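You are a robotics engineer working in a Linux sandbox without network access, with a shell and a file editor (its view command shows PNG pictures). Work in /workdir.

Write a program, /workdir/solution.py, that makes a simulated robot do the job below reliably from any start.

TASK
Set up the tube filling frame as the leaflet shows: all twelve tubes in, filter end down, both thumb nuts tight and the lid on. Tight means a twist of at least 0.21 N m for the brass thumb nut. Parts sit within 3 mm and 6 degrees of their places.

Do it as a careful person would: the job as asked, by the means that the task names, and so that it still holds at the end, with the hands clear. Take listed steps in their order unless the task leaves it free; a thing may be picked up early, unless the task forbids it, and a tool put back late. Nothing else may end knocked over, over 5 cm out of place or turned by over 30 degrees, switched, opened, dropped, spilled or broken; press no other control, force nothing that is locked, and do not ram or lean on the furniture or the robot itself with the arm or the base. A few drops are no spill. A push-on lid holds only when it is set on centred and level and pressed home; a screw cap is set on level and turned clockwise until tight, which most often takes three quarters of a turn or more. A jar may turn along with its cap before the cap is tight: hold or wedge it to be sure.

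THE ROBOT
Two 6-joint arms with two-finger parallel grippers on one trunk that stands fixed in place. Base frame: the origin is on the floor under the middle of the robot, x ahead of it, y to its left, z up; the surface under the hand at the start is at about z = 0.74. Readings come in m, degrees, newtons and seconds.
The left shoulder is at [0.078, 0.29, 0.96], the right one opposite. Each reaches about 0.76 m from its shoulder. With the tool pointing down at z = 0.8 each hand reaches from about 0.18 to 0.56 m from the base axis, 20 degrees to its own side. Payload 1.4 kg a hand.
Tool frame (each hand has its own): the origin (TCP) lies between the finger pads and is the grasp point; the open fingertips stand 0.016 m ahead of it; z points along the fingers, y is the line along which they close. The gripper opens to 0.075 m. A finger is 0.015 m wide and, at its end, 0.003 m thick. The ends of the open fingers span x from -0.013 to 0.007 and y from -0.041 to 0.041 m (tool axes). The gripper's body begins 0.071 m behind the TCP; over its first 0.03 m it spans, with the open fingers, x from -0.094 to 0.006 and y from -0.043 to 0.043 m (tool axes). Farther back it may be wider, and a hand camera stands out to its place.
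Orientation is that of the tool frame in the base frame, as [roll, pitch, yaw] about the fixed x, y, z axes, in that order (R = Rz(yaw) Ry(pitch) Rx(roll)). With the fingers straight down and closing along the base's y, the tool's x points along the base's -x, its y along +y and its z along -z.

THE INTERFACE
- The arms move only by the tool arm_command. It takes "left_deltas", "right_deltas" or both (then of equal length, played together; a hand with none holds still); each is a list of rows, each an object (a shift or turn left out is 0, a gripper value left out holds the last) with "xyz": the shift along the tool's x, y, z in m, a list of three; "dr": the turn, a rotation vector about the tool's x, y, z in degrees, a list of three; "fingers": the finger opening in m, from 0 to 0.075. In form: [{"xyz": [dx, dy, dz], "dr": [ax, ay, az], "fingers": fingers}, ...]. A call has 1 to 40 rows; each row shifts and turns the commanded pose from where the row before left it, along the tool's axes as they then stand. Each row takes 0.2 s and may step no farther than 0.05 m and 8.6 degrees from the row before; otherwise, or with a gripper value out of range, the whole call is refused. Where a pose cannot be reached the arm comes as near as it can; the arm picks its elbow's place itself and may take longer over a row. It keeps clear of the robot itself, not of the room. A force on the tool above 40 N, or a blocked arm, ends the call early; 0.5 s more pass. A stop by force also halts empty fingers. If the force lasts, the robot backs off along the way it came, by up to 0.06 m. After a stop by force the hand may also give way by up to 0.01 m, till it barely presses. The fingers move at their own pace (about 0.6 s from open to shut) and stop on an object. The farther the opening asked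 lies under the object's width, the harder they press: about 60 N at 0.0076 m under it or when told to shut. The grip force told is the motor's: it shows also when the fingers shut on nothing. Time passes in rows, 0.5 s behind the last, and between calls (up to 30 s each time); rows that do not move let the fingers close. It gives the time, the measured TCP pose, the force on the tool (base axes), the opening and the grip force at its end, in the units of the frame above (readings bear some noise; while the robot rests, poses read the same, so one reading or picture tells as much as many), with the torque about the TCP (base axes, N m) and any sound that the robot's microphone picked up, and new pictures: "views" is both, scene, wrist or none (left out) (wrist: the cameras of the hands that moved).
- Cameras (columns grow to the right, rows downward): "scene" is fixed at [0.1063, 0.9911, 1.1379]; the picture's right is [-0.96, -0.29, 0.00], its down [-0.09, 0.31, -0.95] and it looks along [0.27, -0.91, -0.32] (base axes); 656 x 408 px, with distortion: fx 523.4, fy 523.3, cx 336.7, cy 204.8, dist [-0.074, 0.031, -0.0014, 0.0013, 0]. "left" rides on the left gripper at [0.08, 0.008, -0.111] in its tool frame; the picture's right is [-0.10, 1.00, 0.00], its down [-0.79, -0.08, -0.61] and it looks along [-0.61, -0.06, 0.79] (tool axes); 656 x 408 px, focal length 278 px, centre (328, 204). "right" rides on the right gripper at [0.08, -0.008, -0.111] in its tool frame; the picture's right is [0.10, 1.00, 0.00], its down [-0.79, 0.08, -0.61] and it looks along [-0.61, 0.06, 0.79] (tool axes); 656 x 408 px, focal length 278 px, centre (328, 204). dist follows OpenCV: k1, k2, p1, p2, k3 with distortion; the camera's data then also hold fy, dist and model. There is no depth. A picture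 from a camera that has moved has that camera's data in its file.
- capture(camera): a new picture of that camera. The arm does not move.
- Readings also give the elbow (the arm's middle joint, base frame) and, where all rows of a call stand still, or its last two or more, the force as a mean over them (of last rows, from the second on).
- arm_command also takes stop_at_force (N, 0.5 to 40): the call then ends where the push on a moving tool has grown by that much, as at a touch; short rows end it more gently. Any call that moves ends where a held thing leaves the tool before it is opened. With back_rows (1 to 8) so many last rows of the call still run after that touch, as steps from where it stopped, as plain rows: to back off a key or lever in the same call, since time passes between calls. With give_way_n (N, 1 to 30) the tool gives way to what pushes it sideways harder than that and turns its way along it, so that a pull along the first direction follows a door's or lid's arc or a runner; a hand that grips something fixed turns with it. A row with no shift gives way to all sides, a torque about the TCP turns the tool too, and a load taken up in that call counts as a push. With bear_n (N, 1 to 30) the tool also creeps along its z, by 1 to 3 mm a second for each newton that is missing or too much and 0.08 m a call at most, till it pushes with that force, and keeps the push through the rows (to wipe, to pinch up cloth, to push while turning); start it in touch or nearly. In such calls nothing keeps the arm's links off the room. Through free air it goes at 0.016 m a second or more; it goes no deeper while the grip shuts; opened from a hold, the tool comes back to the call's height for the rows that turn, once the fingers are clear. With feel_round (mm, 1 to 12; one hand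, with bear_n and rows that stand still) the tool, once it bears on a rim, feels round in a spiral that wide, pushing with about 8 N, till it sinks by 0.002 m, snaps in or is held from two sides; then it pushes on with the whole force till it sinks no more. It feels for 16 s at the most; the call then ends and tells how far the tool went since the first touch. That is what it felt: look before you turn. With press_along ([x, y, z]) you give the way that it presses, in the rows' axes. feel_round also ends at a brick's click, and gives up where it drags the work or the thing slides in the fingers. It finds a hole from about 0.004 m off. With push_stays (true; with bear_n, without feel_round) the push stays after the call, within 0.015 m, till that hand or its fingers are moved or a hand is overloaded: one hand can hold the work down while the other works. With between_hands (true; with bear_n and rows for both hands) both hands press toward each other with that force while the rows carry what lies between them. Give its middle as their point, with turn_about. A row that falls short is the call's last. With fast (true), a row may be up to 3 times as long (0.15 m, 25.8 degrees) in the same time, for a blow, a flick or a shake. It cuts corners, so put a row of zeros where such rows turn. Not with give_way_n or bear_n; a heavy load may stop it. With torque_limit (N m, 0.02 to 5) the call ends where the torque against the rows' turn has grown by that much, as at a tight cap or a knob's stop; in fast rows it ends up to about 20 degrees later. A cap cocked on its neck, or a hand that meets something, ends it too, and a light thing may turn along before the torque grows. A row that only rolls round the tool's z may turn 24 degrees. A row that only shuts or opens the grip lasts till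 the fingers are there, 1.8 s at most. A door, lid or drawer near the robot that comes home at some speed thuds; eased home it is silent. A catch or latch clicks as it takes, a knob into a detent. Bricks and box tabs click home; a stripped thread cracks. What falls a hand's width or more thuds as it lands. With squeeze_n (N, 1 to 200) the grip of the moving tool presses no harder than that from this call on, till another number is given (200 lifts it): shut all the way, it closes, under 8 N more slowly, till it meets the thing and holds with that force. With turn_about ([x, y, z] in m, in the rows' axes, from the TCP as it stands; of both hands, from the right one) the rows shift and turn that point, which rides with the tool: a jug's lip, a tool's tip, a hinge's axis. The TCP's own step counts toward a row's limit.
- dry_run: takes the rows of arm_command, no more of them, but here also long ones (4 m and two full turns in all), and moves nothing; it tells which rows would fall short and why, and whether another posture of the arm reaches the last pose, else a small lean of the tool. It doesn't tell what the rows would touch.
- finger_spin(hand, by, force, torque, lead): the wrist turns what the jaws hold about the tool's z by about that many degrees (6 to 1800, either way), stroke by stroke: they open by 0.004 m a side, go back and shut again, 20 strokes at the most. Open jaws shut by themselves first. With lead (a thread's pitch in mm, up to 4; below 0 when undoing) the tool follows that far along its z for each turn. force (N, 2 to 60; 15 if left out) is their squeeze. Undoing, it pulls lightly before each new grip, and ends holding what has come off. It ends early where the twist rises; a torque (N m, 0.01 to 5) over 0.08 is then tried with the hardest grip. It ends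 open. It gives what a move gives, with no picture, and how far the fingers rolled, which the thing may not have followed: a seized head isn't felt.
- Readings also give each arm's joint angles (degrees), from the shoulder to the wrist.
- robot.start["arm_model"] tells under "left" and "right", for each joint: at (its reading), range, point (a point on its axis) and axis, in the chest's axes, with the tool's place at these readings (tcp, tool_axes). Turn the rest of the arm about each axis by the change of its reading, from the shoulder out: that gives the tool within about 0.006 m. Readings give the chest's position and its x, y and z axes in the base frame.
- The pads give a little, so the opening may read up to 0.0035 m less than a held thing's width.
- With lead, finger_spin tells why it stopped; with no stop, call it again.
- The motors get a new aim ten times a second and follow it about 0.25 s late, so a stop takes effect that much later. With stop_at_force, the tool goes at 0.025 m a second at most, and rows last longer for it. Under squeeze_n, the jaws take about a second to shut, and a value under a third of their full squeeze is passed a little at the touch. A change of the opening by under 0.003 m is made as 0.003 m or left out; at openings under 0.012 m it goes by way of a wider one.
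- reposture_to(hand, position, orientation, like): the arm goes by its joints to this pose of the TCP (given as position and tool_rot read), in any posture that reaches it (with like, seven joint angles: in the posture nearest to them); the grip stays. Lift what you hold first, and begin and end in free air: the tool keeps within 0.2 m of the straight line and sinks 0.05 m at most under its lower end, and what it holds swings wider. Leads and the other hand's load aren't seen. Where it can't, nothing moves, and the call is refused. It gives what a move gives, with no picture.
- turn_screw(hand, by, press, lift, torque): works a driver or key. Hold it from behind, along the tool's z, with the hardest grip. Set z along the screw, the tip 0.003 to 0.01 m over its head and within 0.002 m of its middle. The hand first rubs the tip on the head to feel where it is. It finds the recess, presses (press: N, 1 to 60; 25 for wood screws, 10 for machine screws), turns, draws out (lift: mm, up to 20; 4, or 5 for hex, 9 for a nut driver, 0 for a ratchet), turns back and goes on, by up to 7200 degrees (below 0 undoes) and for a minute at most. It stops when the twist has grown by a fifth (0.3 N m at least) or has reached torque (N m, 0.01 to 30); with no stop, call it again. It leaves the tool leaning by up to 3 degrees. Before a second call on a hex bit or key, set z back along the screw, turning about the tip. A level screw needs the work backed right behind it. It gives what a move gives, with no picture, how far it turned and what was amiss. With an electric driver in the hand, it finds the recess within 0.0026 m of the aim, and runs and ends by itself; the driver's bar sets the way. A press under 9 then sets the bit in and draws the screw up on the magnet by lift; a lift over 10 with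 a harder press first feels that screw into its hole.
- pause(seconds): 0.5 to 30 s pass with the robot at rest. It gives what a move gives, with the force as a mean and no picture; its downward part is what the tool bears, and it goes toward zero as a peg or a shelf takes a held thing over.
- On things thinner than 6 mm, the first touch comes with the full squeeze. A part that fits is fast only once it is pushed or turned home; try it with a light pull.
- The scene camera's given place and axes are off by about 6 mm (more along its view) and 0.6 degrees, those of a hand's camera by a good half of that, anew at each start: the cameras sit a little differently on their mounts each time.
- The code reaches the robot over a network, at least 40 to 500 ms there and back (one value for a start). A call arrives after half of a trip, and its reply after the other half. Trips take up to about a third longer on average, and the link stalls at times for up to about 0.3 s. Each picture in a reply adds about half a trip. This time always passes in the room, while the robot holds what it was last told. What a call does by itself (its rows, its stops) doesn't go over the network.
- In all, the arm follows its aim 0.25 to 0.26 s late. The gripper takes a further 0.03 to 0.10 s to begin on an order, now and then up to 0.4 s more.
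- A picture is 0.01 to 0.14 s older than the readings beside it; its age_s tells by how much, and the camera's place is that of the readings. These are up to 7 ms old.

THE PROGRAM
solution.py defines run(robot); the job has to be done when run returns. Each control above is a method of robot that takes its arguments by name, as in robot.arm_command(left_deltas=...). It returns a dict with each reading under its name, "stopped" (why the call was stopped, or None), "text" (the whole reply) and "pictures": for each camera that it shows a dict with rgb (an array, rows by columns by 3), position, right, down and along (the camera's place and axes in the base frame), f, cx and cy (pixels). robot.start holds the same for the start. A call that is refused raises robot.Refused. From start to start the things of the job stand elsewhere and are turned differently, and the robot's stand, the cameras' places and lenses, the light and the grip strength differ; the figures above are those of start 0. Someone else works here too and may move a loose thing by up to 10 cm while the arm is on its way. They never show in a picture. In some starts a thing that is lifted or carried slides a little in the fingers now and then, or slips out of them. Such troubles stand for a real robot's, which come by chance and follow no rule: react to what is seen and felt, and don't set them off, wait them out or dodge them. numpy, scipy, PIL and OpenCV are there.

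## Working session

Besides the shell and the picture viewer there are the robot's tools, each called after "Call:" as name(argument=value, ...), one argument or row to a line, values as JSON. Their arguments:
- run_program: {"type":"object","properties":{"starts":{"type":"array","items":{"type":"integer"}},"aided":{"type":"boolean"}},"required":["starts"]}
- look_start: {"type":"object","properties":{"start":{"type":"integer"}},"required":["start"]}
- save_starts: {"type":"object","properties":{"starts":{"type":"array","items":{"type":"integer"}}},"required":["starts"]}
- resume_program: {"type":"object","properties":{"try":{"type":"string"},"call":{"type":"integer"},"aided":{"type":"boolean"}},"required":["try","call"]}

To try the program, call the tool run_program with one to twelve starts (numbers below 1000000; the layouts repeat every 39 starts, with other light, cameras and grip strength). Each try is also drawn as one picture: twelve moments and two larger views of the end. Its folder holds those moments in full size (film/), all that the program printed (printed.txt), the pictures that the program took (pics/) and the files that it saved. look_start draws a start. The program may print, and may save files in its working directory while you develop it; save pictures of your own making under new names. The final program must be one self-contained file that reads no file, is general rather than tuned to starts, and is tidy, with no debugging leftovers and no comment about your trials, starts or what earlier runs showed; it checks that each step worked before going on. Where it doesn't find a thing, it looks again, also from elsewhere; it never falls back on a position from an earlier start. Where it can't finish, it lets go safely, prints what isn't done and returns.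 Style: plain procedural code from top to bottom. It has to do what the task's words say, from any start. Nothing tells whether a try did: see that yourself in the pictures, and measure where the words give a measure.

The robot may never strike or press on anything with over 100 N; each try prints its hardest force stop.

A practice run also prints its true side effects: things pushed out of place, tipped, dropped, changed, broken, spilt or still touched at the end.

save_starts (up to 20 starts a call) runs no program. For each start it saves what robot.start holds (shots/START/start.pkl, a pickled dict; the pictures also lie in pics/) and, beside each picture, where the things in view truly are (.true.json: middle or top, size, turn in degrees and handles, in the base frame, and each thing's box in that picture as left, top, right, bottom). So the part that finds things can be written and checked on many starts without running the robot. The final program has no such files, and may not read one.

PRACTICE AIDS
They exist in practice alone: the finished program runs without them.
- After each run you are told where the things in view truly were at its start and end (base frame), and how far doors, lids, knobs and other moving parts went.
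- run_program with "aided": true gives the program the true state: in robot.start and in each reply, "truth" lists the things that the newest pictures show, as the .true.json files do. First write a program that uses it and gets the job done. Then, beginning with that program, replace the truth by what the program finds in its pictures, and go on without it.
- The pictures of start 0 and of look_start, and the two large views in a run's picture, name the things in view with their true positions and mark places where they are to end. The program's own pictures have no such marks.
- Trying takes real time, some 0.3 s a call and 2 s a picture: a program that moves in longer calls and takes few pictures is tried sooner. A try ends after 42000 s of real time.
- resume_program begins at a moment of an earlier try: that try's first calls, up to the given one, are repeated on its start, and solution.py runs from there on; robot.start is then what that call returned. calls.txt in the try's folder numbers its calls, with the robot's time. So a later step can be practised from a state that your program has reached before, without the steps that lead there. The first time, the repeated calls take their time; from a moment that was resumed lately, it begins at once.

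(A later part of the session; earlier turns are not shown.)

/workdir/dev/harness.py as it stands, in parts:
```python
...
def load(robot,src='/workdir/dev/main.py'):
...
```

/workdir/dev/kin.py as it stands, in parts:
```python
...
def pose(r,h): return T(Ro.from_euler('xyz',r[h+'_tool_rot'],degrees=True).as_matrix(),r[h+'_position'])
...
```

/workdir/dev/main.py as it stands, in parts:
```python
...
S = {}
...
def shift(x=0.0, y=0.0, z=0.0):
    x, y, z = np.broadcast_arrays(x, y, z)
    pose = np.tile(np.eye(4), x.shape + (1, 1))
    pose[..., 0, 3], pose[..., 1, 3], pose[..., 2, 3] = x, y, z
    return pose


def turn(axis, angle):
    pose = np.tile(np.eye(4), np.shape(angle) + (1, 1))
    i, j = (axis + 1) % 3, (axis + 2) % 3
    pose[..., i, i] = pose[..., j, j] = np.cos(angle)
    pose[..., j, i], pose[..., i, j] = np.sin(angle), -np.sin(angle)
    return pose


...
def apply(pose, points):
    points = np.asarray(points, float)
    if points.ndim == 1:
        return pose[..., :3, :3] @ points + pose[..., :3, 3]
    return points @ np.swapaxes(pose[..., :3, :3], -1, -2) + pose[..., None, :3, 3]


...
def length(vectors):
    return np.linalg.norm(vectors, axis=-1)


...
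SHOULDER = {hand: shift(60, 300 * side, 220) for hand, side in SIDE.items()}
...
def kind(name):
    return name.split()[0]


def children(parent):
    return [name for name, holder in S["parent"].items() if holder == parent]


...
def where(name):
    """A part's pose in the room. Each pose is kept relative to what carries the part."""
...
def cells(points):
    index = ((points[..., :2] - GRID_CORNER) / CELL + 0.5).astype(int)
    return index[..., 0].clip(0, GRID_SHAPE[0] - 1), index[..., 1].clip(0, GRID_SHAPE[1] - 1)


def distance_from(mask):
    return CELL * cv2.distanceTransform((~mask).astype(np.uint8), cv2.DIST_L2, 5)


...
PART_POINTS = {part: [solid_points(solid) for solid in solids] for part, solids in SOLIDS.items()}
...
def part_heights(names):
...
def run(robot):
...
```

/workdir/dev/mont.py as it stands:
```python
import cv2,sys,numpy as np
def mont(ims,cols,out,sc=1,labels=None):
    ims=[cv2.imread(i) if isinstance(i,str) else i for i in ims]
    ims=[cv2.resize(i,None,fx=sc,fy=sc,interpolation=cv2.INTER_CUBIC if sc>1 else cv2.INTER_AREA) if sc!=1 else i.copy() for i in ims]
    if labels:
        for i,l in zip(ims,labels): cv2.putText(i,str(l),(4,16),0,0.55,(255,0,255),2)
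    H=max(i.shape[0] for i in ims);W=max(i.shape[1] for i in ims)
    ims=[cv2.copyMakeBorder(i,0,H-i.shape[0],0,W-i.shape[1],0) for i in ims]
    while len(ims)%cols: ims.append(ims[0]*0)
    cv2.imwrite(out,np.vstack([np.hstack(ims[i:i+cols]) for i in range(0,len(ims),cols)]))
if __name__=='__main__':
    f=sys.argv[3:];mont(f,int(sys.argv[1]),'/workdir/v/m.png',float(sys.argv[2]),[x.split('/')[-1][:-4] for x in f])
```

View /workdir/v/m.png

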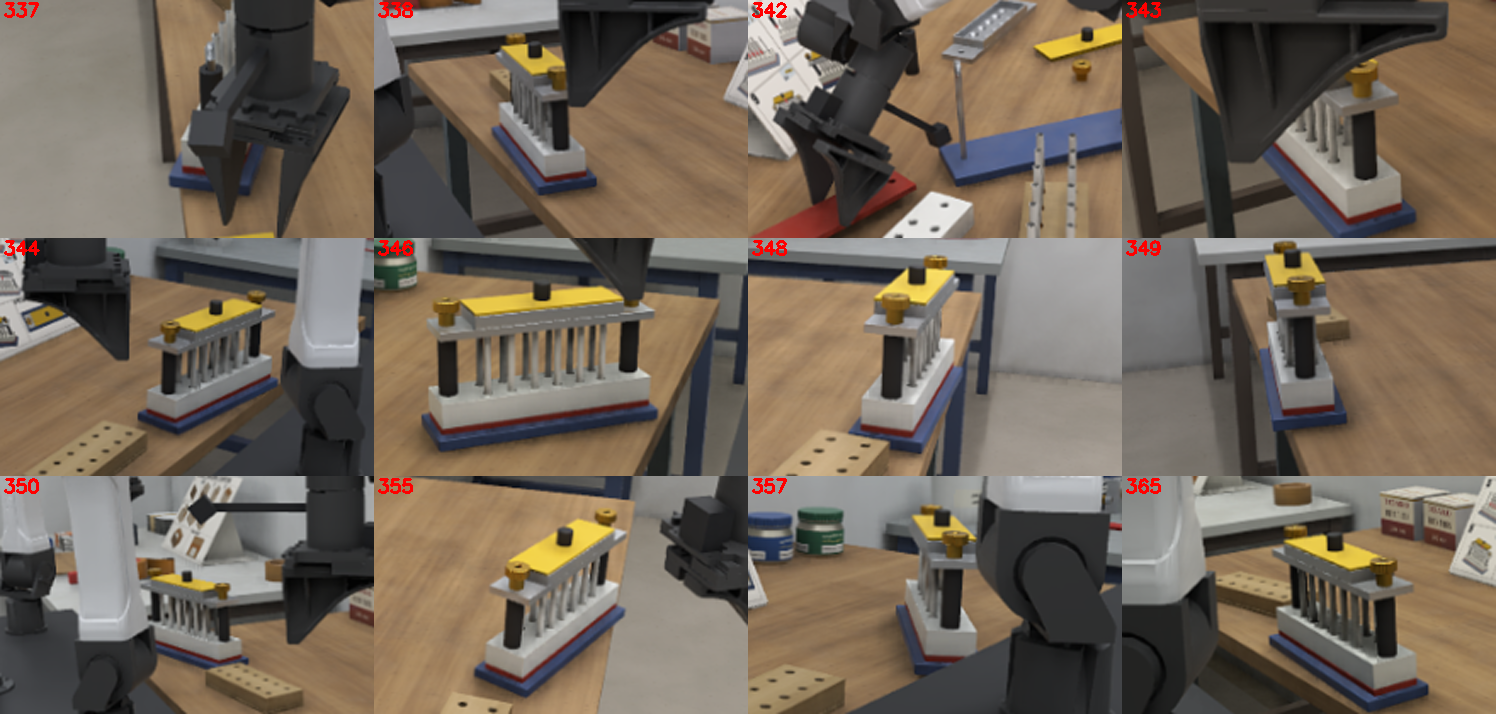

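```bash
cd /workdir/dev; cat ends.py; cat sm.py | head -30; cat harness.py
```

```text
"""ends.py PREFIX: the end of each try, enlarged about the frame"""
import sys,glob,cv2,numpy as np,os
from mont import mont
ims=[]
for d in sorted(glob.glob(f'/workdir/runs/{sys.argv[1]}*')):
    im=cv2.imread(sorted(glob.glob(d+'/film/*.png'))[-1]);h=cv2.cvtColor(im,cv2.COLOR_BGR2HSV).astype(int)
    blue=(abs(h[...,0]-112)<10)&(h[...,1]>90)&(h[...,2]>40);yel=(abs(h[...,0]-24)<6)&(h[...,1]>170)&(h[...,2]>130)
    red=((h[...,0]<6)|(h[...,0]>172))&(h[...,1]>130)
    k=lambda a,w,hh:cv2.blur(a.astype(np.float32),(w,hh))
    s=np.sqrt(k(blue,30,14)*k(red,30,14))*(np.roll(k(yel,80,40),50,0)+.002);y,x=np.unravel_index(s.argmax(),s.shape)
    x=np.clip(x,110,im.shape[1]-110);y=np.clip(y,105,im.shape[0]-35)
    c=cv2.resize(im[y-105:y+35,x-110:x+110],None,fx=1.7,fy=1.7,interpolation=cv2.INTER_CUBIC);cv2.putText(c,d.split('start')[-1],(3,16),0,.6,(0,0,255),2);ims.append(c)
mont(ims,4,'/workdir/v/m.png');print(im.shape)
"""summary of a trace: per persist step calls, attempts, oddities"""
import sys,re
for run in sys.argv[1:]:
    out=[];cur=None
    for l in open(f'/workdir/runs/{run}/trace.txt'):
        w=l.split();t=' '.join(w[3:])
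        if w[3]=='persist': out.append(f'\n{w[0]} {w[1]} '+t[8:].replace('advance ','')+':')
        elif not out: continue
        elif w[3]=='err' and prev in('see',) and 'after' in state: out.append('['+' '.join(t.split('side')[1].replace('top ','').split('F')[0].split())+' Fz'+t.split()[-1].strip(']')+']');state=''
        elif w[3]=='err' and state=='': state='after' if float(t.split('top')[1].split()[0])>0 else ''
        elif w[3]=='thread': state=''
        elif w[3]=='=' and 'grip' in t and last=='grip': out.append('g'+t.split('grip')[1].split()[0])
        elif w[3]=='RAISE': out.append(f'!{w[0]}{w[1]}({t[6:50]})')
        elif w[3] in('tow','put_on_table','search','locate','LOST'): out.append(w[3]+':'+''.join(w[4:7])[:12].split('{')[0].split('[')[0])
        elif w[3]=='stroke': out.append('s')
        prev=w[3]
        if w[3] not in('=','!','see'): last=w[3]
    print(run,' '.join(out))
"""dev wrapper: logs calls, snapshots the state at each picture, traces functions"""
import resource,pickle,shutil,time,sys,importlib.util,traceback,numpy as np,cv2,os,glob
np.set_printoptions(precision=1,suppress=True,linewidth=200)
TRUE={'filling frame base':'base','red rubber pad':'pad','white tube block':'block','black sleeve':'sleeve','cork-tipped tube':'tube','funnel tray':'tray','yellow lid':'lid','brass thumb nut':'nut','wooden tube rack':'rack'}
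class Proxy:
    def __init__(s,robot,m): s.r=robot;s.m=m;s.n=0;s.start=robot.start;s.Refused=robot.Refused;s.f=open('log.pkl','wb');s.t=0
    def __getattr__(s,k):
        def call(**a):
            r=getattr(s.r,k)(**a);s.n+=1;s.t=r.get('time_s',s.t)
            pickle.dump(dict(n=s.n,call=k,args=a,reply={x:y for x,y in r.items() if x not in('pictures','arm_model')},aim=dict(s.m.S['aim']),slack=dict(s.m.S['slack'])),s.f);s.f.flush()
            odd=[l for l in r.get('text','').split('\n') if l and not l.startswith(('left_','right_','chest','time_s','taken','truth','stops so far')) and 'joints allow' not in l and 'picture' not in l and 'camera' not in l]
            if odd: s.m.trace('  !',' | '.join(odd).replace('(the readings are from after the stop); the commanded pose is now the measured one','')[:200])
            return r
        return call
def state(m): 
    S=m.S;return {k:(S[k].astype(np.float32) if k=='cov' else S[k]) for k in S if k not in('robot','fits','ground','inland','chances','reply','views')}
def brief(a):
    if isinstance(a,np.ndarray):
        if a.shape==(4,4): return f'<{a[0,3]:.0f},{a[1,3]:.0f},{a[2,3]:.0f}>'
        return np.array2string(a,precision=1) if a.size<5 else f'#{len(a)}'
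    if isinstance(a,dict): return '{}' if 'shown' not in a else ''
    if isinstance(a,(list,tuple)): return '('+','.join(brief(x) for x in a[:4])+')'
    if callable(a): return getattr(a,'__name__','f')
    if isinstance(a,(float,np.floating)): return f'{a:.1f}'
    return str(a)
TRACED='persist draw_in pick put_in_frame put_on_table tow haul thread let_go locate confirm search tighten stroke watch_over recover grip forget detect tow_or_clear'.split()
def load(robot,src='/workdir/dev/main.py'):
    shutil.copy(src,'main_used.py');sp=importlib.util.spec_from_file_location('main','main_used.py');m=importlib.util.module_from_spec(sp);sp.loader.exec_module(m)
    P=Proxy(robot,m);tf=open('trace.txt','w');os.makedirs('snap',exist_ok=True);os.makedirs('ck',exist_ok=True);m.count=0;depth=[0]
    def trace(*a): print(f'c{P.n} p{m.count} t{P.t:.0f}',' '*depth[0],*a,file=tf,flush=True)
    m.trace=trace;mv=m.make_view
    def make_view(hand,pic):
        m.count+=1;cv2.imwrite(f'snap/{m.count:03d}.png',pic['rgb'][...,::-1])
        pickle.dump(dict(S=state(m),hand=hand,call=P.n,pic={k:v for k,v in pic.items() if k!='rgb'},truth=m.S['reply'].get('truth')),open(f'snap/{m.count:03d}.pkl','wb'))
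        return mv(hand,pic)
    m.make_view=make_view;mt=m.map_table
    def map_table(v):
        mt(v);np.savez_compressed('table.npz',**{k:m.S[k].astype(np.float16) for k in('ground','inland')})
    m.map_table=map_table
    def wrap(name):
        f=getattr(m,name)
        def g(*a,**k):
            if name=='detect' and not m.S.get('surveyed'): return f(*a,**k)
            trace(name,*[brief(x) for x in a]);depth[0]+=1
            if name=='persist': m.S['surveyed']=1;pickle.dump(dict(S=state(m),done=list(m.done)),open(f'ck/{P.n}.pkl','wb'))
            try: r=f(*a,**k)
            except RuntimeError as e:
                if not getattr(e,'told',0): trace('RAISE',str(e)[:70]);e.told=1
                raise
            finally: depth[0]-=1
            if name in('grip','haul','stroke'): h=a[0];R=m.S['reply'];trace(' =',r and (round(r[0],1),' '.join(f'{x:.2f}' for x in r[1])),f"open {m.S['opening'][h]:.1f} {'grip' if name=='grip' else 'G'} {R[h+'_finger_force']} F",R[h+'_contact_force'],'T',R[h+'_torque'])
            if name=='detect': trace(' =',round(r,2))
            return r
        g.__name__=name;setattr(m,name,g)
    for n in TRACED:
        if hasattr(m,n): wrap(n)
    ob=m.observe
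    def observe(v):
        r=ob(v);sh=lambda s:' '.join(sorted(n.replace(' ','').replace('tube','t').replace('sleeve','s') for n in s))
        bad=set(m.S['pose'])-v['shown']-v['hidden'];held=''
        for h in m.SIDE:
            for n in m.children(h):
                held+=f" held {n} {'ok' if n in v['shown'] else 'hid' if n in v['hidden'] else 'BAD'} {brief(m.where(n)[:3,3])}"
        trace(' see',v['hand'][0],len(v['shown']),'bad:',sh(bad),held);return r
    m.observe=observe
    se=m.seat_errors
    def seat_errors(name,seat):
        r=se(name,seat);h=m.carrier(name);k=m.kind(name);d=m.where(name)[:3,3]-(m.where(m.SEATS[k][0])@seat)[:3,3]-(0,0,m.SEATS[k][3])
        rad=m.unit((m.where(name)-m.SHOULDER[h])[:3,3]*(1,1,0));B=np.array([rad,np.cross((0,0,1),rad),(0,0,1)])
        trace(' err',k,B@d,f'side {r[0]:.1f} top {r[1]-m.SEATS[k][3]:.1f}','F',(B@m.S['reply'][h+'_contact_force']));return r
    m.seat_errors=seat_errors
    m.done=[]
    if os.environ.get('SKIPLOST','0')=='1':
        srch=m.search
        def search(name):
            if m.kind(name)!='tube': return srch(name)
            trace('LOST',name);m.set_pose(name,'block',m.where('block')@m.shift(0,-300,-900),m.spread(.1,.1))
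        m.search=search
    return m,P
def save(m,name='end.pkl'): pickle.dump(state(m),open(name,'wb'))
def restore(m,P,run,call):
    d=pickle.load(open(f'/workdir/runs/{run}/ck/{call}.pkl','rb'));m.S.clear();m.S.update(d['S']);m.S.setdefault('lead',{});m.S.setdefault('failures',[]);m.S.setdefault('posture',(None,np.zeros(6)));m.S.update(robot=P,fits={},cov=m.S['cov'].astype(float))
    shutil.copy(f'/workdir/runs/{run}/table.npz','table.npz');m.S.update({k:v.astype(np.float32) for k,v in np.load('table.npz').items()})
    m.note_readings(P.start);m.done[:]=d['done'];P.n=call
def do_audit(m,name):
    m.wrap=lambda a:(a+np.pi)%(2*np.pi)-np.pi;m.joints_for=lambda h,p:m.readings_at(h,m.true_joints(h,p))
    _,hand,tools=m.stroke_plan(name);g=tools[len(tools)//2];U=lambda:m.upright(name)
    m.make_room(hand,U()@tools);m.approach(hand,name,m.inverse(m.where(name))@U()@g,39);m.come_down(hand,U()@g);m.settle(hand,U()@g,within=1.2)
    m.grip(hand,name,True);t0=m.tool(hand);c=U();out=[]
    for a in (1,2,3,4,5,6,7,8,10,12):
        m.drive(hand,np.array([m.S['joints'][hand] if a==1 else q,q:=m.joints_for(hand,c@m.turn(2,-a*m.DEG)@m.inverse(c)@t0)]),rest=2) if a==1 else m.command(hand,np.tile(m.S['aim'][hand]-q+(q:=m.joints_for(hand,c@m.turn(2,-a*m.DEG)@m.inverse(c)@t0)),(3,1)))
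        out.append(f"{np.degrees(m.wrap(m.heading(t0)-m.heading(m.tool(hand)))):.1f}:{m.S['reply'][hand+'_torque'][2]:.2f}")
    m.trace('AUDIT',f'tilt {np.degrees(np.arccos(-g[2,2])):.0f}',' '.join(out))
    m.set_fingers(hand,39,3);m.travel(hand,m.above(hand,m.tool(hand),39))
def job(robot,upto=None,resume=None,before=None,tubes=12,tight=True,audit=False):
    m,P=load(robot)
    if resume: restore(m,P,*resume)
    else: m.begin(P)
    if upto: m.STEPS=m.STEPS[:m.STEPS.index(upto)+1]
    m.STEPS=[x for x in m.STEPS if x not in m.TUBES[tubes:] and (tight or not x.startswith('tight'))]
    m.print=lambda *a:m.trace('PRINT',' '.join(map(str,a))[:50])
    try:
        if before: before(m,P)
        if audit and 'lid' in m.STEPS:
            m.STEPS.remove('lid');m.assemble(m.done);m.STEPS.append('lid')
            try: do_audit(m,'nut 1')
            except RuntimeError as e: m.trace('AUDITFAIL',e);m.recover()
        m.assemble(m.done)
        for h in m.SIDE: m.withdraw(h)
    except RuntimeError as e: print('FAILED',e)
    except Exception: print(traceback.format_exc()[-900:])
    save(m);print('done to',m.done[-1:],P.n,'calls',round(P.t),'s',round(time.process_time()),'cpu',sum('Trying' in l for l in open('trace.txt')),'retries',resource.getrusage(0).ru_maxrss>>10,'MB')
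    return m,P
```

```bash
cd /workdir/dev; export PYTHONPATH=.:$PYTHONPATH
cat > stress.py <<'E'
"""dry runs on logged surveys (present table maps) with noise and a moved part: stress.py A-B [step] or stress.py SEED"""
import sys,glob,os,sim
from dbg import *
RUNS=sorted(os.path.basename(f)[:-4] for f in glob.glob('/workdir/dev/pool/*.pkl'))
BY={}
for r in RUNS: BY.setdefault(int(r.split('start')[1])%39,[]).append(r)
LAY=sorted(BY);RNG=[None];SP=m.set_pose
def set_pose(name,parent,pose,*a,**k):
    g=RNG[0];who=sys._getframe(1).f_code.co_name
    if who=='tow': pose=m.shift(*g.normal(0,3,2))@pose@m.turn(2,g.normal(0,2.5)*m.DEG)
    elif who in('let_go','draw_in') and parent is None: pose=m.shift(*g.normal(0,1.5,2))@pose@m.turn(2,g.normal(0,1)*m.DEG)
    elif who=='pick': pose=pose@m.shift(g.normal(0,1.),0,g.normal(0,.7))
    return SP(name,parent,pose,*a,**k)
m.set_pose=set_pose
def host(seed):
    L=BY[LAY[seed%len(LAY)]];return L[seed//len(LAY)%len(L)]
def mutate(seed):
    g=RNG[0]=np.random.default_rng(seed);run=host(seed);ck,gr,inl=pickle.load(open(f'/workdir/dev/pool/{run}.pkl','rb'));m.S['ground']=gr.astype(np.float32);m.S['inland']=inl.astype(np.float32)
    for n in m.children(None): m.S['pose'][n]=m.shift(*g.normal(0,1.5,2))@m.S['pose'][n]
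    moved=''
    if g.random()<MOVE:
        n=g.choice(['pad','block','tray','lid','base']+m.NUTS+m.SLEEVES);d=m.distance_from(m.part_heights([o for o in m.children(None) if o!=n])>0);old=m.where(n)
        for k in range(50):
            a=g.uniform(0,6.28);r=g.uniform(40,100);p=m.shift(r*np.cos(a),r*np.sin(a))@old@m.turn(2,g.normal(0,15)*m.DEG);c=m.cells(m.apply(p,m.PART_POINTS[m.kind(n)][0]))
            reach=lambda p:min(m.length((p-m.SHOULDER[h])[:2,3]) for h in m.SIDE)
            if d[c].min()>20 and m.S['inland'][c].min()>15 and reach(p)<max(reach(old)+20,650): m.S['pose'][n]=p;moved=f'+{n}{r:.0f}';break
    return f'{seed}:{run[-3:]}L{int(run.split("start")[1])%39}{moved}'
MOVE=.4
if __name__=='__main__':
    a=sys.argv[1:];seeds=range(*map(int,a[0].split('-')),int(a[1]) if len(a)>1 else 1) if '-' in a[0] else list(map(int,a));ims=[]
    for s in seeds:
        im=sim.dry(host(s),len(seeds)==1,lambda:mutate(s))
        if len(seeds)<7: ims.append(im)
    if ims: mont(ims,2,'/workdir/v/m.png')
E
python3 -c "
import stress;print(stress.LAY,len(stress.LAY))"
export OMP_NUM_THREADS=1 OPENBLAS_NUM_THREADS=1
(timeout 3000 python3 stress.py 0-160 2 > st_a.txt 2>&1 &) ; sleep 3; (timeout 3000 python3 stress.py 1-160 2 > st_b.txt 2>&1 &); sleep 500; cat st_a.txt st_b.txt | cut -c1-260
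```

```text
[0, 1, 2, 3, 4, 5, 6, 7, 8, 9, 10, 11, 13, 14, 15, 16, 17, 18, 19, 20, 21, 22, 23, 24, 25, 26, 27, 28, 30, 31, 32, 33, 34, 36, 37, 38] 36
0:195L0+pad77 17s 253M 391c tow:base96 st2.3 tow:pad48 l:pad(drop4) l:block(drop4) l:sleeve 1 r:sleeve 2 r:tray r:nut 1 l:nut 2 l40 l35 r:lid
2:197L2+nut 146 14s 253M 372c st4.7 l:pad(drop47) l:block r:sleeve 1 l:sleeve 2 r:tray r:nut 1 l:nut 2 l40 l40 l:lid
4:355L4 37s 268M 485c stage:rsleeve 1 tow:base240 tow:base120 tow:base72 st3.0 tow:pad168 tow:pad168 l:pad(drop17) l:block(drop4) r:sleeve 1 l:sleeve 2 tow:tray144 tow:tray144 r:tray r:nut 1 r:nut 2 r40 l40 r:lid
6:201L6+nut 172 22s 282M 432c stage:rlid tow:base168 st5.3 tow:pad168 tow:pad96 l:pad(drop22) l:block(drop22) r:sleeve 1 l:sleeve 2 tow:tray240 r:tray r:nut 1 r:nut 2 r40 r40 r:lid
8:203L8 15s 286M 407c tow:base120 st5.9 tow:pad96 l:pad(drop10) l:block(drop34) r:sleeve 1 r:sleeve 2 r:tray r:nut 1 r:nut 2 l40 r23 r:lid
10:244L10+base43 21s 286M 444c stage:rsleeve 2 tow:base216 st3.1 tow:pad168 l:pad(drop5) l:block(drop5) l:sleeve 1 r:sleeve 2 tow:tray192 r:tray r:nut 1 r:nut 2 r40 l29 r:lid
12:208L13 19s 286M 414c tow:base72 st4.2 tow:pad96 l:pad(drop17) l:block(drop11) l:sleeve 1 l:sleeve 2 tow:tray192 l:tray l:nut 1 l:nut 2 l40 l35 l:lid
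14:210L15 17s 287M 395c tow:base48 st2.3 tow:pad216 l:pad(drop17) l:block(drop10) r:sleeve 1 r:sleeve 2 r:tray r:nut 1 r:nut 2 l40 l30 l:lid
16:212L17 24s 287M 416c tow:base168 st5.0 tow:pad24 tow:pad72 tow:pad120 l:pad(drop16) l:block(drop16) r:sleeve 1 r:sleeve 2 tow:tray72 r:tray r:nut 1 r:nut 2 r40 l40 r:lid
18:331L19+nut 240 17s 287M 411c tow:base96 tow:base48 st2.9 tow:pad48 l:pad(drop47) l:block(drop11) r:sleeve 1 r:sleeve 2 r:tray r:nut 1 l:nut 2 l40 l31 r:lid
20:333L21 19s 287M 409c stage:rsleeve 2 tow:base192 st2.3 tow:pad144 l:pad(drop5) l:block(drop11) l:sleeve 1 l:sleeve 2 r:tray r:nut 1 r:nut 2 l40 l35 l:lid
22:335L23+lid47 12s 287M 370c st4.7 l:pad(drop28) l:block(drop16) r:sleeve 1 r:sleeve 2 r:tray r:nut 1 r:nut 2 r40 r29 r:lid
24:337L25 38s 287M 496c stage:rlid stage:rnut 1 stage:lblock tow:base48 stage:lsleeve 2 tow:base216 tow:base144 st2.8 tow:pad240 l:pad(drop17) l:block(drop17) r:sleeve 1 l:sleeve 2 tow:tray72 tow:tray48 r:tray r:nut 1 r:nut 2 r40 l40 r:lid
26:339L27+nut 196 28s 287M 472c stage:rnut 2 tow:base72 tow:base120 tow:base48 st4.9 stage:lblock tow:pad96 l:pad(drop23) l:block l:sleeve 1 r:sleeve 2(drop5) tow:tray144 r:tray r:nut 1 l:nut 2 r40 l25 r:lid
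28:342L30+nut 276 22s 287M 430c stage:rsleeve 1 tow:base24 tow:base168 st4.2 tow:pad96 l:pad(drop35) l:block(drop5) r:sleeve 1 r:sleeve 2 r:tray r:nut 1 r:nut 2 r40 l25 r:lid
30:344L32 32s 287M 449c stage:rlid tow:base216 tow:base120 st5.2 tow:pad216 tow:pad216 r:pad(drop28) l:block(drop17) r:sleeve 1 r:sleeve 2 r:tray r:nut 1 r:nut 2 r40 l40 r:lid
32:268L34 22s 287M 417c tow:base48 tow:base120 st2.2 tow:pad96 l:pad(drop17) l:block(drop5) l:sleeve 1 stage:rtray r:sleeve 2 r:tray l:nut 1 l:nut 2 l40 l40 r:lid
34:349L37 42s 291M 481c stage:rnut 1 tow:base144 tow:base192 st7.9 stage:lblock tow:pad72 tow:pad168 l:pad(drop23) l:block(drop23) r:sleeve 1 r:sleeve 2 stage:rlid tow:tray240 r:tray r:nut 1 r:nut 2 r40 l37 r:lid
36:195L0 17s 291M 378c tow:base96 st2.2 l:pad(drop5) l:block(drop5) l:sleeve 1 r:sleeve 2 r:tray r:nut 1 l:nut 2 l40 l37 r:lid
38:314L2+lid57 27s 291M 423c stage:rnut 1 tow:base48 st1.6 tow:pad72 tow:pad192 l:pad(drop5) l:block(drop5) r:sleeve 1 r:sleeve 2(drop5) r:tray r:nut 1 l:nut 2 l40 l40 l:lid
40:355L4+base56 35s 291M 486c tow:base168 tow:base72 tow:base96 tow:base72 st3.1 tow:pad216 tow:pad168 l:pad(drop23) l:block(drop4) r:sleeve 1 l:sleeve 2 tow:tray144 tow:tray144 r:tray r:nut 1 l:nut 2 r40 l40 r:lid
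1:196L1 16s 257M 390c tow:base96 st2.1 tow:pad120 l:pad(drop5) l:block(drop11) r:sleeve 1 r:sleeve 2 r:tray l:nut 1 r:nut 2 l37 l40 l:lid
3:237L3+pad59 26s 286M 433c stage:rlid stage:lsleeve 1 tow:base192 st2.9 stage:lblock tow:pad216 l:pad(drop5) l:block(drop11) r:sleeve 1 r:sleeve 2 r:tray r:nut 1 r:nut 2 r40 l33 r:lid
5:200L5 21s 286M 427c tow:base120 tow:base72 tow:base24 st2.9 tow:pad144 l:pad(drop23) l:block(drop5) l:sleeve 1 r:sleeve 2 r:tray r:nut 1 l:nut 2 r40 l29 l:lid
7:241L7+sleeve 143 25s 287M 446c tow:base96 tow:base24 st9.0 stage:lblock tow:pad216 l:pad(drop28) l:block(drop16) l:sleeve 1 r:sleeve 2 tow:tray192 r:tray r:nut 1 r:nut 2 r40 r23 r:lid
9:204L9+base99 21s 287M 409c stage:llid tow:base240 tow:base120 st2.4 l:pad(drop4) l:block(drop4) r:sleeve 1 l:sleeve 2 r:tray r:nut 1 r:nut 2 l40 l29 l:lid
11:206L11 24s 288M 430c stage:lpad tow:base96 tow:base72 tow:base72 st3.0 l:pad(drop5) l:block(drop5) r:sleeve 1 l:sleeve 2 tow:tray144 r:tray r:nut 1 l:nut 2 l40 l40 r:lid
13:248L14 25s 288M 458c stage:rnut 1 tow:base144 tow:base144 st2.0 tow:pad192 tow:pad216 l:pad(drop11) l:block(drop5) r:sleeve 1 r:sleeve 2 tow:tray96 r:tray r:nut 1 r:nut 2 r40 l40 r:lid
15:250L16 24s 288M 418c stage:rsleeve 2 tow:base48 stage:rnut 2 tow:base120 st2.1 stage:lpad l:pad(drop5) l:block(drop11) r:sleeve 1 l:sleeve 2 r:tray r:nut 1 r:nut 2 l40 l40 l:lid
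17:213L18 22s 288M 413c stage:rnut 1 stage:lnut 2 tow:base144 tow:base120 st2.7 l:pad(drop5) l:block r:sleeve 1 l:sleeve 2 r:tray l:nut 1 l:nut 2 l40 l36 r:lid
19:761L20+nut 268 33s 288M 542c stage:lblock stage:rnut 1 stage:rsleeve 2 tow:base96 tow:base120 tow:base48 tow:base144 tow:base120 st3.4 tow:pad240 l:pad(drop16) l:block(drop17) r:sleeve 1 l:sleeve 2 tow:tray240 l:tray r:nut 1 stage:rlid draw622 r:nut 2 r35 l
21:256L22 34s 289M 494c stage:rnut 2 stage:rsleeve 2 tow:base216 stage:rlid tow:base72 tow:base72 st6.6 stage:lblock tow:pad240 l:pad(drop23) l:block(drop29) r:sleeve 1 r:sleeve 2 tow:tray192 r:tray r:nut 1 r:nut 2 r40 l40 r:lid
23:336L24 22s 289M 416c stage:rsleeve 1 stage:lsleeve 2 tow:base240 st2.4 tow:pad168 l:pad(drop17) l:block(drop11) r:sleeve 1 l:sleeve 2 r:tray r:nut 1 r:nut 2 l40 l40 r:lid
25:338L26+base45 22s 289M 450c tow:base96 tow:base240 tow:base96 st2.5 tow:pad168 l:pad(drop47) l:block l:sleeve 1 l:sleeve 2 tow:tray192 r:tray r:nut 1 r:nut 2 l40 l40 r:lid
27:340L28 24s 289M 419c tow:base24 tow:base168 st3.2 tow:pad120 l:pad(drop35) l:block(drop11) r:sleeve 1 r:sleeve 2 tow:tray240 r:tray r:nut 1 r:nut 2 r40 l40 r:lid
29:343L31 27s 289M 455c stage:rlid tow:base192 tow:base96 tow:base24 tow:base120 st7.3 stage:lblock tow:pad216 l:pad(drop23) l:block(drop29) r:sleeve 1 r:sleeve 2 r:tray r:nut 1 r:nut 2 r40 l40 r:lid
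31:345L33 23s 289M 422c stage:lsleeve 1 tow:base216 tow:base168 st2.4 tow:pad144 l:pad(drop23) l:block(drop17) r:sleeve 1 r:sleeve 2(drop5) r:tray r:nut 1 l:nut 2 l40 l40 r:lid
33:270L36 41s 289M 502c stage:rsleeve 2 tow:base72 tow:base24 tow:base96 tow:base24 st8.6 tow:pad48 tow:pad216 r:pad(drop47) tow:block96 l:block(drop29) r:sleeve 1 r:sleeve 2 tow:tray216 tow:tray144 r:tray r:nut 1 r:nut 2 r40 l35 r:lid
35:350L38+lid82 31s 289M 513c stage:lblock tow:base240 tow:base192 tow:base120 st4.1 tow:pad168 l:pad(drop11) l:block(drop5) l:sleeve 1 l:sleeve 2 tow:tray240 stage:rtray l:tray l:nut 1 RETRY(no place to look from) l:nut 2 l40 l40 stage:rlid l:lid
37:274L1 17s 289M 392c tow:base96 st2.1 tow:pad96 l:pad(drop5) l:block r:sleeve 1 r:sleeve 2 r:tray l:nut 1 r:nut 2 l37 l40 l:lid
```

```bash
cd /workdir/runs; grep -n "" 049_start337/trace.txt | sed -n '/c12[5-9] /,/c160 /p' | cut -c1-200 | head -50; echo ----; grep -E "^c4(6[0-9]|7[0-9]|8[0-9]|9[0-5]) " 049_start350/trace.txt | cut -c1-200
```

```text
60:c126 p35 t312     grip left block
61:c127 p35 t315      = None open 56.8 grip 57.6 F [8.2, 1.2, -1.0] T [-0.07, 0.11, -0.02]
62:c129 p36 t318      see l 11 bad:   held block ok [613.5 410.9 110.4]
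63:c129 p36 t318    put_on_table left block {} #550
64:c130 p37 t324      see l 4 bad:   held block ok [484.  668.8 101.6]
65:c133 p37 t330     let_go left block None <488,673,0> #6
66:c135 p38 t334       see l 4 bad:  
67:c135 p38 t334   tow_or_clear pad ((112,[-0.9 -0.5],#11)) ()
68:c135 p38 t334    tow pad 112 [-0.9 -0.5] #11
69:c137 p39 t343      see l 1 bad:  
70:c145 p39 t354     haul left [-106.5  -61.5] False
71:c147 p39 t357        ! stopped in row 3 (left hand): the force on the tool passed its limit at 40 N 
72:c147 p39 t357      RAISE stopped in row 3 (left hand): the force on the tool passed its limit a
73:c147 p39 t357   PRINT Trying again: stopped in row 3 (left hand): the fo
74:c147 p39 t357   recover
75:c149 p39 t360   tow_or_clear pad ((112,[-0.9 -0.5],#11)) ()
76:c149 p39 t360    tow pad 112 [-0.9 -0.5] #11
77:c150 p40 t364      see l 1 bad:  
78:c157 p40 t374     haul left [-106.5  -61.5] False
79:c165 p40 t387      = None open 0.0 G 0.0 F [3.5, 0.9, -0.8] T [0.02, 0.04, -0.04]
80:c167 p41 t392      see l 2 bad:  
81:c167 p41 t392   pick left pad (<34,-0,18>,<34,-0,18>)
82:c169 p42 t396     see l 6 bad: block t4 t8 
83:c172 p42 t402    grip left pad
84:c173 p42 t404     = None open 52.5 grip 57.9 F [-9.7, 0.3, 2.1] T [-0.1, -0.09, -0.01]
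85:c175 p43 t408     see l 6 bad: block t10 t8  held pad ok [645.  394.6  89.9]
86:c175 p43 t408   put_in_frame left pad
87:c177 p44 t421     see l 5 bad:   held pad ok [441.3  76.8 181.5]
88:c177 p44 t421    watch_over left pad <0,0,16>
89:c178 p45 t425      see r 7 bad:   held pad ok [440.8  76.2 180.3]
90:c179 p45 t427    thread left pad <0,0,16>
91:c185 p46 t432      see l 5 bad:   held pad ok [443.3  76.2 155.2]
92:c185 p46 t432     watch_over left pad <0,0,16>
93:c186 p47 t434       see r 19 bad:   held pad ok [443.3  76.1 154.9]
94:c188 p48 t435      see l 6 bad:   held pad ok [441.7  76.9 153.3]
95:c190 p49 t436      see l 5 bad:   held pad ok [441.3  76.6 153.9]
96:c190 p49 t436      err pad [0.2 0.1 2.5] side 0.6 top 2.8 F [ 6.2  3.7 -1.8]
97:c191 p50 t439      see l 6 bad:   held pad ok [440.6  76.5 137.6]
98:c191 p50 t439     watch_over left pad <0,0,16>
99:c192 p51 t442       see r 12 bad: block  held pad ok [440.4  76.5 137.5]
100:c192 p51 t442      err pad [ -0.5  -0.3 -14. ] side 0.7 top -13.8 F [ 4.   1.2 -0.5]
101:c192 p51 t442     err pad [ -0.5  -0.3 -14. ] side 0.7 top -13.8 F [ 4.   1.2 -0.5]
102:c193 p51 t446    let_go left pad base <441,77,16> #6
103:c195 p52 t450      see l 6 bad:  
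104:c195 p52 t450  persist advance block
105:c195 p52 t450   pick left block (<27,-0,23>,<27,-0,23>)
106:c196 p53 t457     see l 4 bad:  
107:c201 p53 t465    grip left block
108:c202 p53 t467     = None open 55.8 grip 57.7 F [2.1, 1.6, 2.4] T [-0.23, 0.2, 0.01]
109:c204 p54 t471     see l 2 bad: rack t2  held block ok [498.8 680.3 107.5]
----
c462 p161 t1089      see l 8 bad: t10 t8  held tube 1 ok [372.6 414.9  56.9]
c462 p161 t1089      err tube [-0.2  0.2  3.5] side 0.2 top 3.5 F [ 1.7 -0.4 -1.7]
c463 p162 t1092      see l 10 bad: t8  held tube 1 ok [362.3 413.2  43.5]
c463 p162 t1092     watch_over left tube 1 <-14,-14,0>
c464 p163 t1092       see r 12 bad: t8  held tube 1 ok [362.8 408.2  33.5]
c464 p163 t1092      err tube [-11.7  -2.9 -19.9] side 12.0 top -19.9 F [-1.  -1.7 18. ]
c467 p164 t1098      see l 9 bad: t11  held tube 1 ok [371.6 413.6  55.3]
c467 p164 t1098     watch_over left tube 1 <-14,-14,0>
c468 p165 t1098       see r 12 bad: t1  held tube 1 BAD [371.6 413.6  55.3]
c470 p166 t1101      see l 11 bad:   held tube 1 ok [363.9 410.4  51. ]
c473 p167 t1105      see l 11 bad: t1  held tube 1 BAD [374.2 417.   57. ]
c474 p168 t1108      see r 14 bad: t1  held tube 1 BAD [374.7 417.3  56.8]
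c474 p168 t1108     RAISE the tube doesn't sit in the hand as it should
c474 p168 t1108   PRINT Trying again: the tube doesn't sit in the hand as 
c474 p168 t1108   recover
c476 p168 t1112   put_in_frame left tube 1
c477 p169 t1117     see l 12 bad: t1 t5  held tube 1 BAD [372.3 415.3 150.6]
c478 p170 t1120     see r 14 bad: t1  held tube 1 BAD [372.2 415.3 150.5]
c478 p170 t1120    RAISE the tube doesn't sit in the hand as it should
c478 p170 t1120   PRINT Trying again: the tube doesn't sit in the hand as 
c478 p170 t1120   recover
c480 p170 t1123   put_in_frame left tube 1
c481 p171 t1125     see l 8 bad: t1  held tube 1 BAD [373.8 415.5 150.7]
c482 p172 t1129     see r 13 bad: pad t1  held tube 1 BAD [373.7 415.4 150.6]
c482 p172 t1129    RAISE the tube doesn't sit in the hand as it should
c482 p172 t1129   PRINT Trying again: the tube doesn't sit in the hand as 
c482 p172 t1129   recover
c484 p172 t1131   put_in_frame left tube 1
c485 p173 t1135     see l 18 bad: t1  held tube 1 BAD [371.8 415.8 148.4]
c486 p174 t1138     see r 14 bad: pad  held tube 1 ok [383.6 419.2 170.7]
c487 p174 t1142    thread left tube 1 <-14,-14,0>
c489 p175 t1143      see l 19 bad: t1 t5  held tube 1 BAD [377.6 417.3  57. ]
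c490 p176 t1146      see r 13 bad: t3 t6  held tube 1 ok [393.5 413.8  52.9]
c490 p176 t1146     watch_over left tube 1 <-14,-14,0>
c491 p177 t1149       see r 15 bad: t3  held tube 1 ok [386.9 412.4  49. ]
```

```bash
cd /workdir/runs; grep -E "^c6(2[0-9]|3[0-9]|4[0-9]|5[0-5]) " 049_start357/trace.txt | cut -c1-200; cat ../dev/calls.py; cat ../dev/t19.py
```

```text
c623 p218 t1215    grip right nut 1
c624 p218 t1218     = None open 27.2 grip 15.9 F [-2.5, 0.8, 0.7] T [-0.02, 0.02, -0.01]
c626 p219 t1222     see r 14 bad:   held nut 1 ok [ 372.8 -313.5   86.9]
c626 p219 t1222   put_in_frame right nut 1
c627 p220 t1227     see r 9 bad:   held nut 1 ok [ 452.6 -229.2  177.2]
c628 p220 t1229    thread right nut 1 <-112,0,141>
c632 p221 t1232      see r 8 bad:   held nut 1 ok [ 454.2 -228.7  155. ]
c632 p221 t1232     watch_over right nut 1 <-112,0,141>
c633 p222 t1235       see l 12 bad:   held nut 1 ok [ 453.6 -228.8  155.4]
c633 p222 t1235      err nut [1.  0.4 3.6] side 1.0 top 3.6 F [ 5.6 -0.5  0. ]
c634 p223 t1238      see r 9 bad: nut1  held nut 1 BAD [ 443.4 -230.   146.5]
c635 p224 t1243      see l 4 bad: nut1  held nut 1 BAD [ 443.8 -230.2  146.1]
c635 p224 t1243     RAISE the nut doesn't sit in the hand as it should
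c635 p224 t1243   PRINT Trying again: the nut doesn't sit in the hand as i
c635 p224 t1243   recover
c637 p224 t1246   put_in_frame right nut 1
c637 p224 t1246   put_on_table right nut 1 {}
c638 p225 t1251     see r 6 bad:   held nut 1 ok [ 529.3 -309.9   90.3]
c638 p225 t1251    RAISE the right arm can't reach there
c638 p225 t1251   PRINT Trying again: the right arm can't reach there
c638 p225 t1251   recover
c640 p225 t1253   put_in_frame right nut 1
c642 p226 t1265     see r 4 bad:   held nut 1 ok [319.2 -51.1 177.9]
c643 p226 t1267    thread right nut 1 <112,0,141>
c646 p227 t1269      see r 4 bad:   held nut 1 ok [318.2 -50.4 154.8]
c646 p227 t1269     watch_over right nut 1 <112,0,141>
c647 p228 t1274       see l 15 bad: pad  held nut 1 ok [318.4 -50.8 154.8]
c647 p228 t1274      err nut [-0.7 -0.5  2.9] side 0.8 top 2.9 F [-1.1 -0.1  0.2]
c648 p229 t1276      see r 4 bad:   held nut 1 ok [318.6 -50.  142.4]
c648 p229 t1276     watch_over right nut 1 <112,0,141>
c649 p230 t1276       see l 15 bad: nut1  held nut 1 BAD [318.6 -50.  142.4]
c649 p230 t1276      err nut [-0.1 -0.  -9.6] side 0.1 top -9.6 F [ 0.4 -0.3  2.2]
c649 p230 t1276     err nut [-0.1 -0.  -9.6] side 0.1 top -9.6 F [ 0.4 -0.3  2.2]
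c650 p230 t1278    let_go right nut 1 base <319,-50,142> #6
c652 p231 t1282      see r 4 bad:  
c652 p231 t1282  persist advance nut 2
c652 p231 t1282   pick right nut 2 (<-5,0,33>,<-5,0,33>)
c653 p232 t1288     see r 1 bad:  
c655 p232 t1292    grip right nut 2
"""python3 calls.py RUN FROM TO: per call true tool pose estimate is not stored; prints readings"""
import sys,pickle,numpy as np
np.set_printoptions(precision=1,suppress=True,linewidth=200)
def log(run):
    f=open(f'/workdir/runs/{run}/log.pkl','rb');out=[]
    while 1:
        try: out.append(pickle.load(f))
        except Exception: return out
if __name__=='__main__':
  for e in log(sys.argv[1]):
    if int(sys.argv[2])<=e['n']<=int(sys.argv[3]):
        a,r=e['args'],e['reply'];hs=[h for h in('left','right') if h+'_deltas' in a] or [a.get('camera') or a.get('hand')];h=hs[0];rows=a.get(h+'_deltas',[])
        if h+'_position' not in r: continue
        print(e['n'],h[0],len(rows),{k:v for k,v in a.items() if 'deltas' not in k and v!='none'} or '',np.array(r[h+'_position'])*1000-(0,0,740),np.array(r[h+'_tool_rot']).round(),'F',r[h+'_contact_force'],'T',r[h+'_torque'],'o%.1f'%(r[h+'_opening']*1000),r[h+'_finger_force'],(r['stopped'] or '')[:40])
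import sys
from dbg import *
run=sys.argv[1];ims=[];sc=float(sys.argv[2])
for a in sys.argv[3:]:
    n,*box=map(int,a.split(','));v=snap(run,n);m.picture=lambda h:{};m.observe(v);im=overlay(v,sc,label=str(n))
    if box: im=im[int(box[1]*sc):int(box[3]*sc),int(box[0]*sc):int(box[2]*sc)]
    ims.append(im)
mont(ims,2 if len(ims)>1 else 1,'/workdir/v/m.png')
```

```bash
cd /workdir/dev; export PYTHONPATH=.:$PYTHONPATH; python3 calls.py 049_start337 135 160; grep -E "^c(49[0-9]|50[0-9]|51[0-9]) " ../runs/049_start350/trace.txt | cut -c1-150; python3 t19.py 049_start350 1.1 161 162 163 165 168 174
```

```text
135 l 8 {'views': 'wrist'} [493.5 669.7  98.1] [-176.   27. -167.] F [-5.6, -5.5, -0.5] T [0.01, -0.06, -0.02] o74.6 0.1 
136 l 3  [486.2 663.8 113.1] [-176.   27. -167.] F [1.3, 0.6, -0.8] T [-0.06, -0.05, 0.04] o74.6 0.0 
137 l 22 {'views': 'wrist'} [698.9 336.5 104.2] [-176.   46. -145.] F [0.4, -0.5, 0.7] T [0.04, 0.11, -0.02] o0.0 44.4 
138 l 12  [700.5 336.4  33.7] [-174.   46. -144.] F [-6.3, -1.1, 2.5] T [0.05, 0.06, 0.0] o0.0 44.3 
139 l 2  [705.6 335.4  41.8] [-173.   47. -143.] F [4.1, -0.1, -0.4] T [0.06, 0.03, 0.02] o0.0 44.7 
140 l 1  [707.5 335.5  44.1] [-173.   47. -143.] F [-0.4, 0.0, 0.1] T [0.02, -0.04, -0.01] o0.0 43.9 
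141 l 1  [701.  334.7  35.6] [-174.   46. -144.] F [5.3, -0.8, -2.1] T [0.01, -0.01, -0.07] o0.0 44.3 
142 l 1  [703.2 336.6  39.1] [-174.   46. -143.] F [5.8, -0.2, -2.7] T [0.03, 0.01, -0.03] o0.0 44.6 
143 l 4  [700.4 337.5  34.7] [-175.   46. -144.] F [-9.4, -0.7, 1.1] T [-0.08, -0.01, 0.02] o0.0 44.9 
144 l 1  [701.8 336.8  34.9] [-174.   47. -144.] F [2.3, 0.1, 1.2] T [-0.03, 0.03, -0.02] o0.0 44.2 
145 l 7  [703.9 337.9  27.9] [-174.   47. -144.] F [-9.9, 0.1, 2.0] T [-0.07, 0.02, 0.03] o0.0 45.0 
146 l 6  [702.2 335.7  20.9] [-177.   47. -146.] F [-6.8, 0.5, 17.5] T [0.04, -0.04, 0.03] o0.0 44.5 
147 l 5  [702.9 336.6  25.8] [-177.   48. -145.] F [3.8, -0.4, 6.2] T [-0.04, 0.08, 0.01] o0.0 0.1 stopped in row 3 (left hand): the force 
148 l 8  [702.9 335.9 111. ] [-177.   48. -146.] F [-6.3, 0.1, -2.1] T [0.02, -0.06, 0.01] o0.0 0.0 
149 r 2  [416.  -35.8 196.3] [-178.   46. -117.] F [0.0, -0.1, -0.7] T [0.02, 0.02, 0.02] o31.7 0.1 
150 l 3 {'views': 'wrist'} [701.  335.9 105.1] [-174.   46. -144.] F [0.3, 0.2, -2.2] T [0.09, 0.07, -0.01] o0.0 0.1 
151 l 12  [702.4 337.7  39.1] [-174.   46. -144.] F [-9.3, 0.0, 1.7] T [0.04, 0.14, -0.06] o0.0 0.0 
152 l 1  [704.6 336.4  40.8] [-174.   47. -143.] F [2.4, 1.1, 0.3] T [-0.01, 0.06, -0.08] o0.0 0.1 
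153 l 1  [704.6 337.5  41.6] [-174.   47. -143.] F [3.9, -0.1, -0.9] T [0.01, 0.06, -0.02] o0.0 0.1 
154 l 5  [702.5 336.5  35.7] [-174.   47. -144.] F [-1.3, 0.1, 1.1] T [-0.03, 0.09, -0.02] o0.0 0.0 
155 l 1  [704.9 337.6  37.7] [-173.   47. -143.] F [-9.6, 0.6, 1.5] T [-0.05, 0.06, 0.0] o0.0 0.1 
156 l 1  [704.3 337.3  35.1] [-174.   47. -144.] F [-8.9, -0.1, 2.2] T [-0.04, 0.03, 0.01] o0.0 0.1 
157 l 7  [706.  336.3  29.2] [-174.   47. -144.] F [-5.3, -0.7, 5.2] T [-0.07, 0.07, 0.0] o0.0 0.0 
158 l 6  [702.5 335.   21.8] [-176.   47. -145.] F [-1.7, -1.3, 17.3] T [-0.01, 0.01, 0.0] o0.0 0.0 
159 l 5  [689.9 325.6  23.2] [-172.   48. -142.] F [8.2, 3.3, 6.7] T [0.11, 0.03, -0.06] o0.0 0.2 
160 l 6  [670.  313.   23.2] [-173.   47. -143.] F [8.5, 3.0, 5.7] T [0.07, -0.03, -0.07] o0.0 0.0 
c490 p176 t1146      see r 13 bad: t3 t6  held tube 1 ok [393.5 413.8  52.9]
c490 p176 t1146     watch_over left tube 1 <-14,-14,0>
c491 p177 t1149       see r 15 bad: t3  held tube 1 ok [386.9 412.4  49. ]
c496 p178 t1154      see l 20 bad: t1  held tube 1 BAD [373.1 414.9  56.5]
c497 p179 t1157      see r 16 bad:   held tube 1 ok [374.8 418.1  56.8]
c500 p180 t1160      see l 20 bad: t1  held tube 1 BAD [373.1 415.7  56.5]
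c501 p181 t1163      see r 15 bad:   held tube 1 ok [367.6 406.7  68.5]
c505 p182 t1168      see l 20 bad: t1  held tube 1 BAD [374.9 416.7  57.9]
c506 p183 t1170      see r 14 bad:   held tube 1 ok [372.7 406.   59.2]
c511 p183 t1177      err tube [3.1 0.6 3.3] side 3.2 top 3.3 F [-4.8 -0.9 -0.6]
c512 p184 t1179      see l 20 bad: t3  held tube 1 ok [407.6 420.   52. ]
c512 p184 t1179     watch_over left tube 1 <-14,-14,0>
c513 p185 t1181       see r 13 bad:   held tube 1 hid [407.7 419.7  51.9]
c513 p185 t1181      err tube [34.6 -6.8 -1.5] side 35.2 top -1.5 F [1.  1.3 7.1]
c517 p186 t1188      see l 16 bad: pad t1  held tube 1 BAD [373.7 414.9  57.1]
c518 p187 t1192      see r 14 bad:   held tube 1 ok [339.8 419.7  52.3]
c518 p187 t1192     watch_over left tube 1 <-14,-14,0>
c519 p188 t1194       see r 15 bad:   held tube 1 ok [341.6 411.6  49.8]
```

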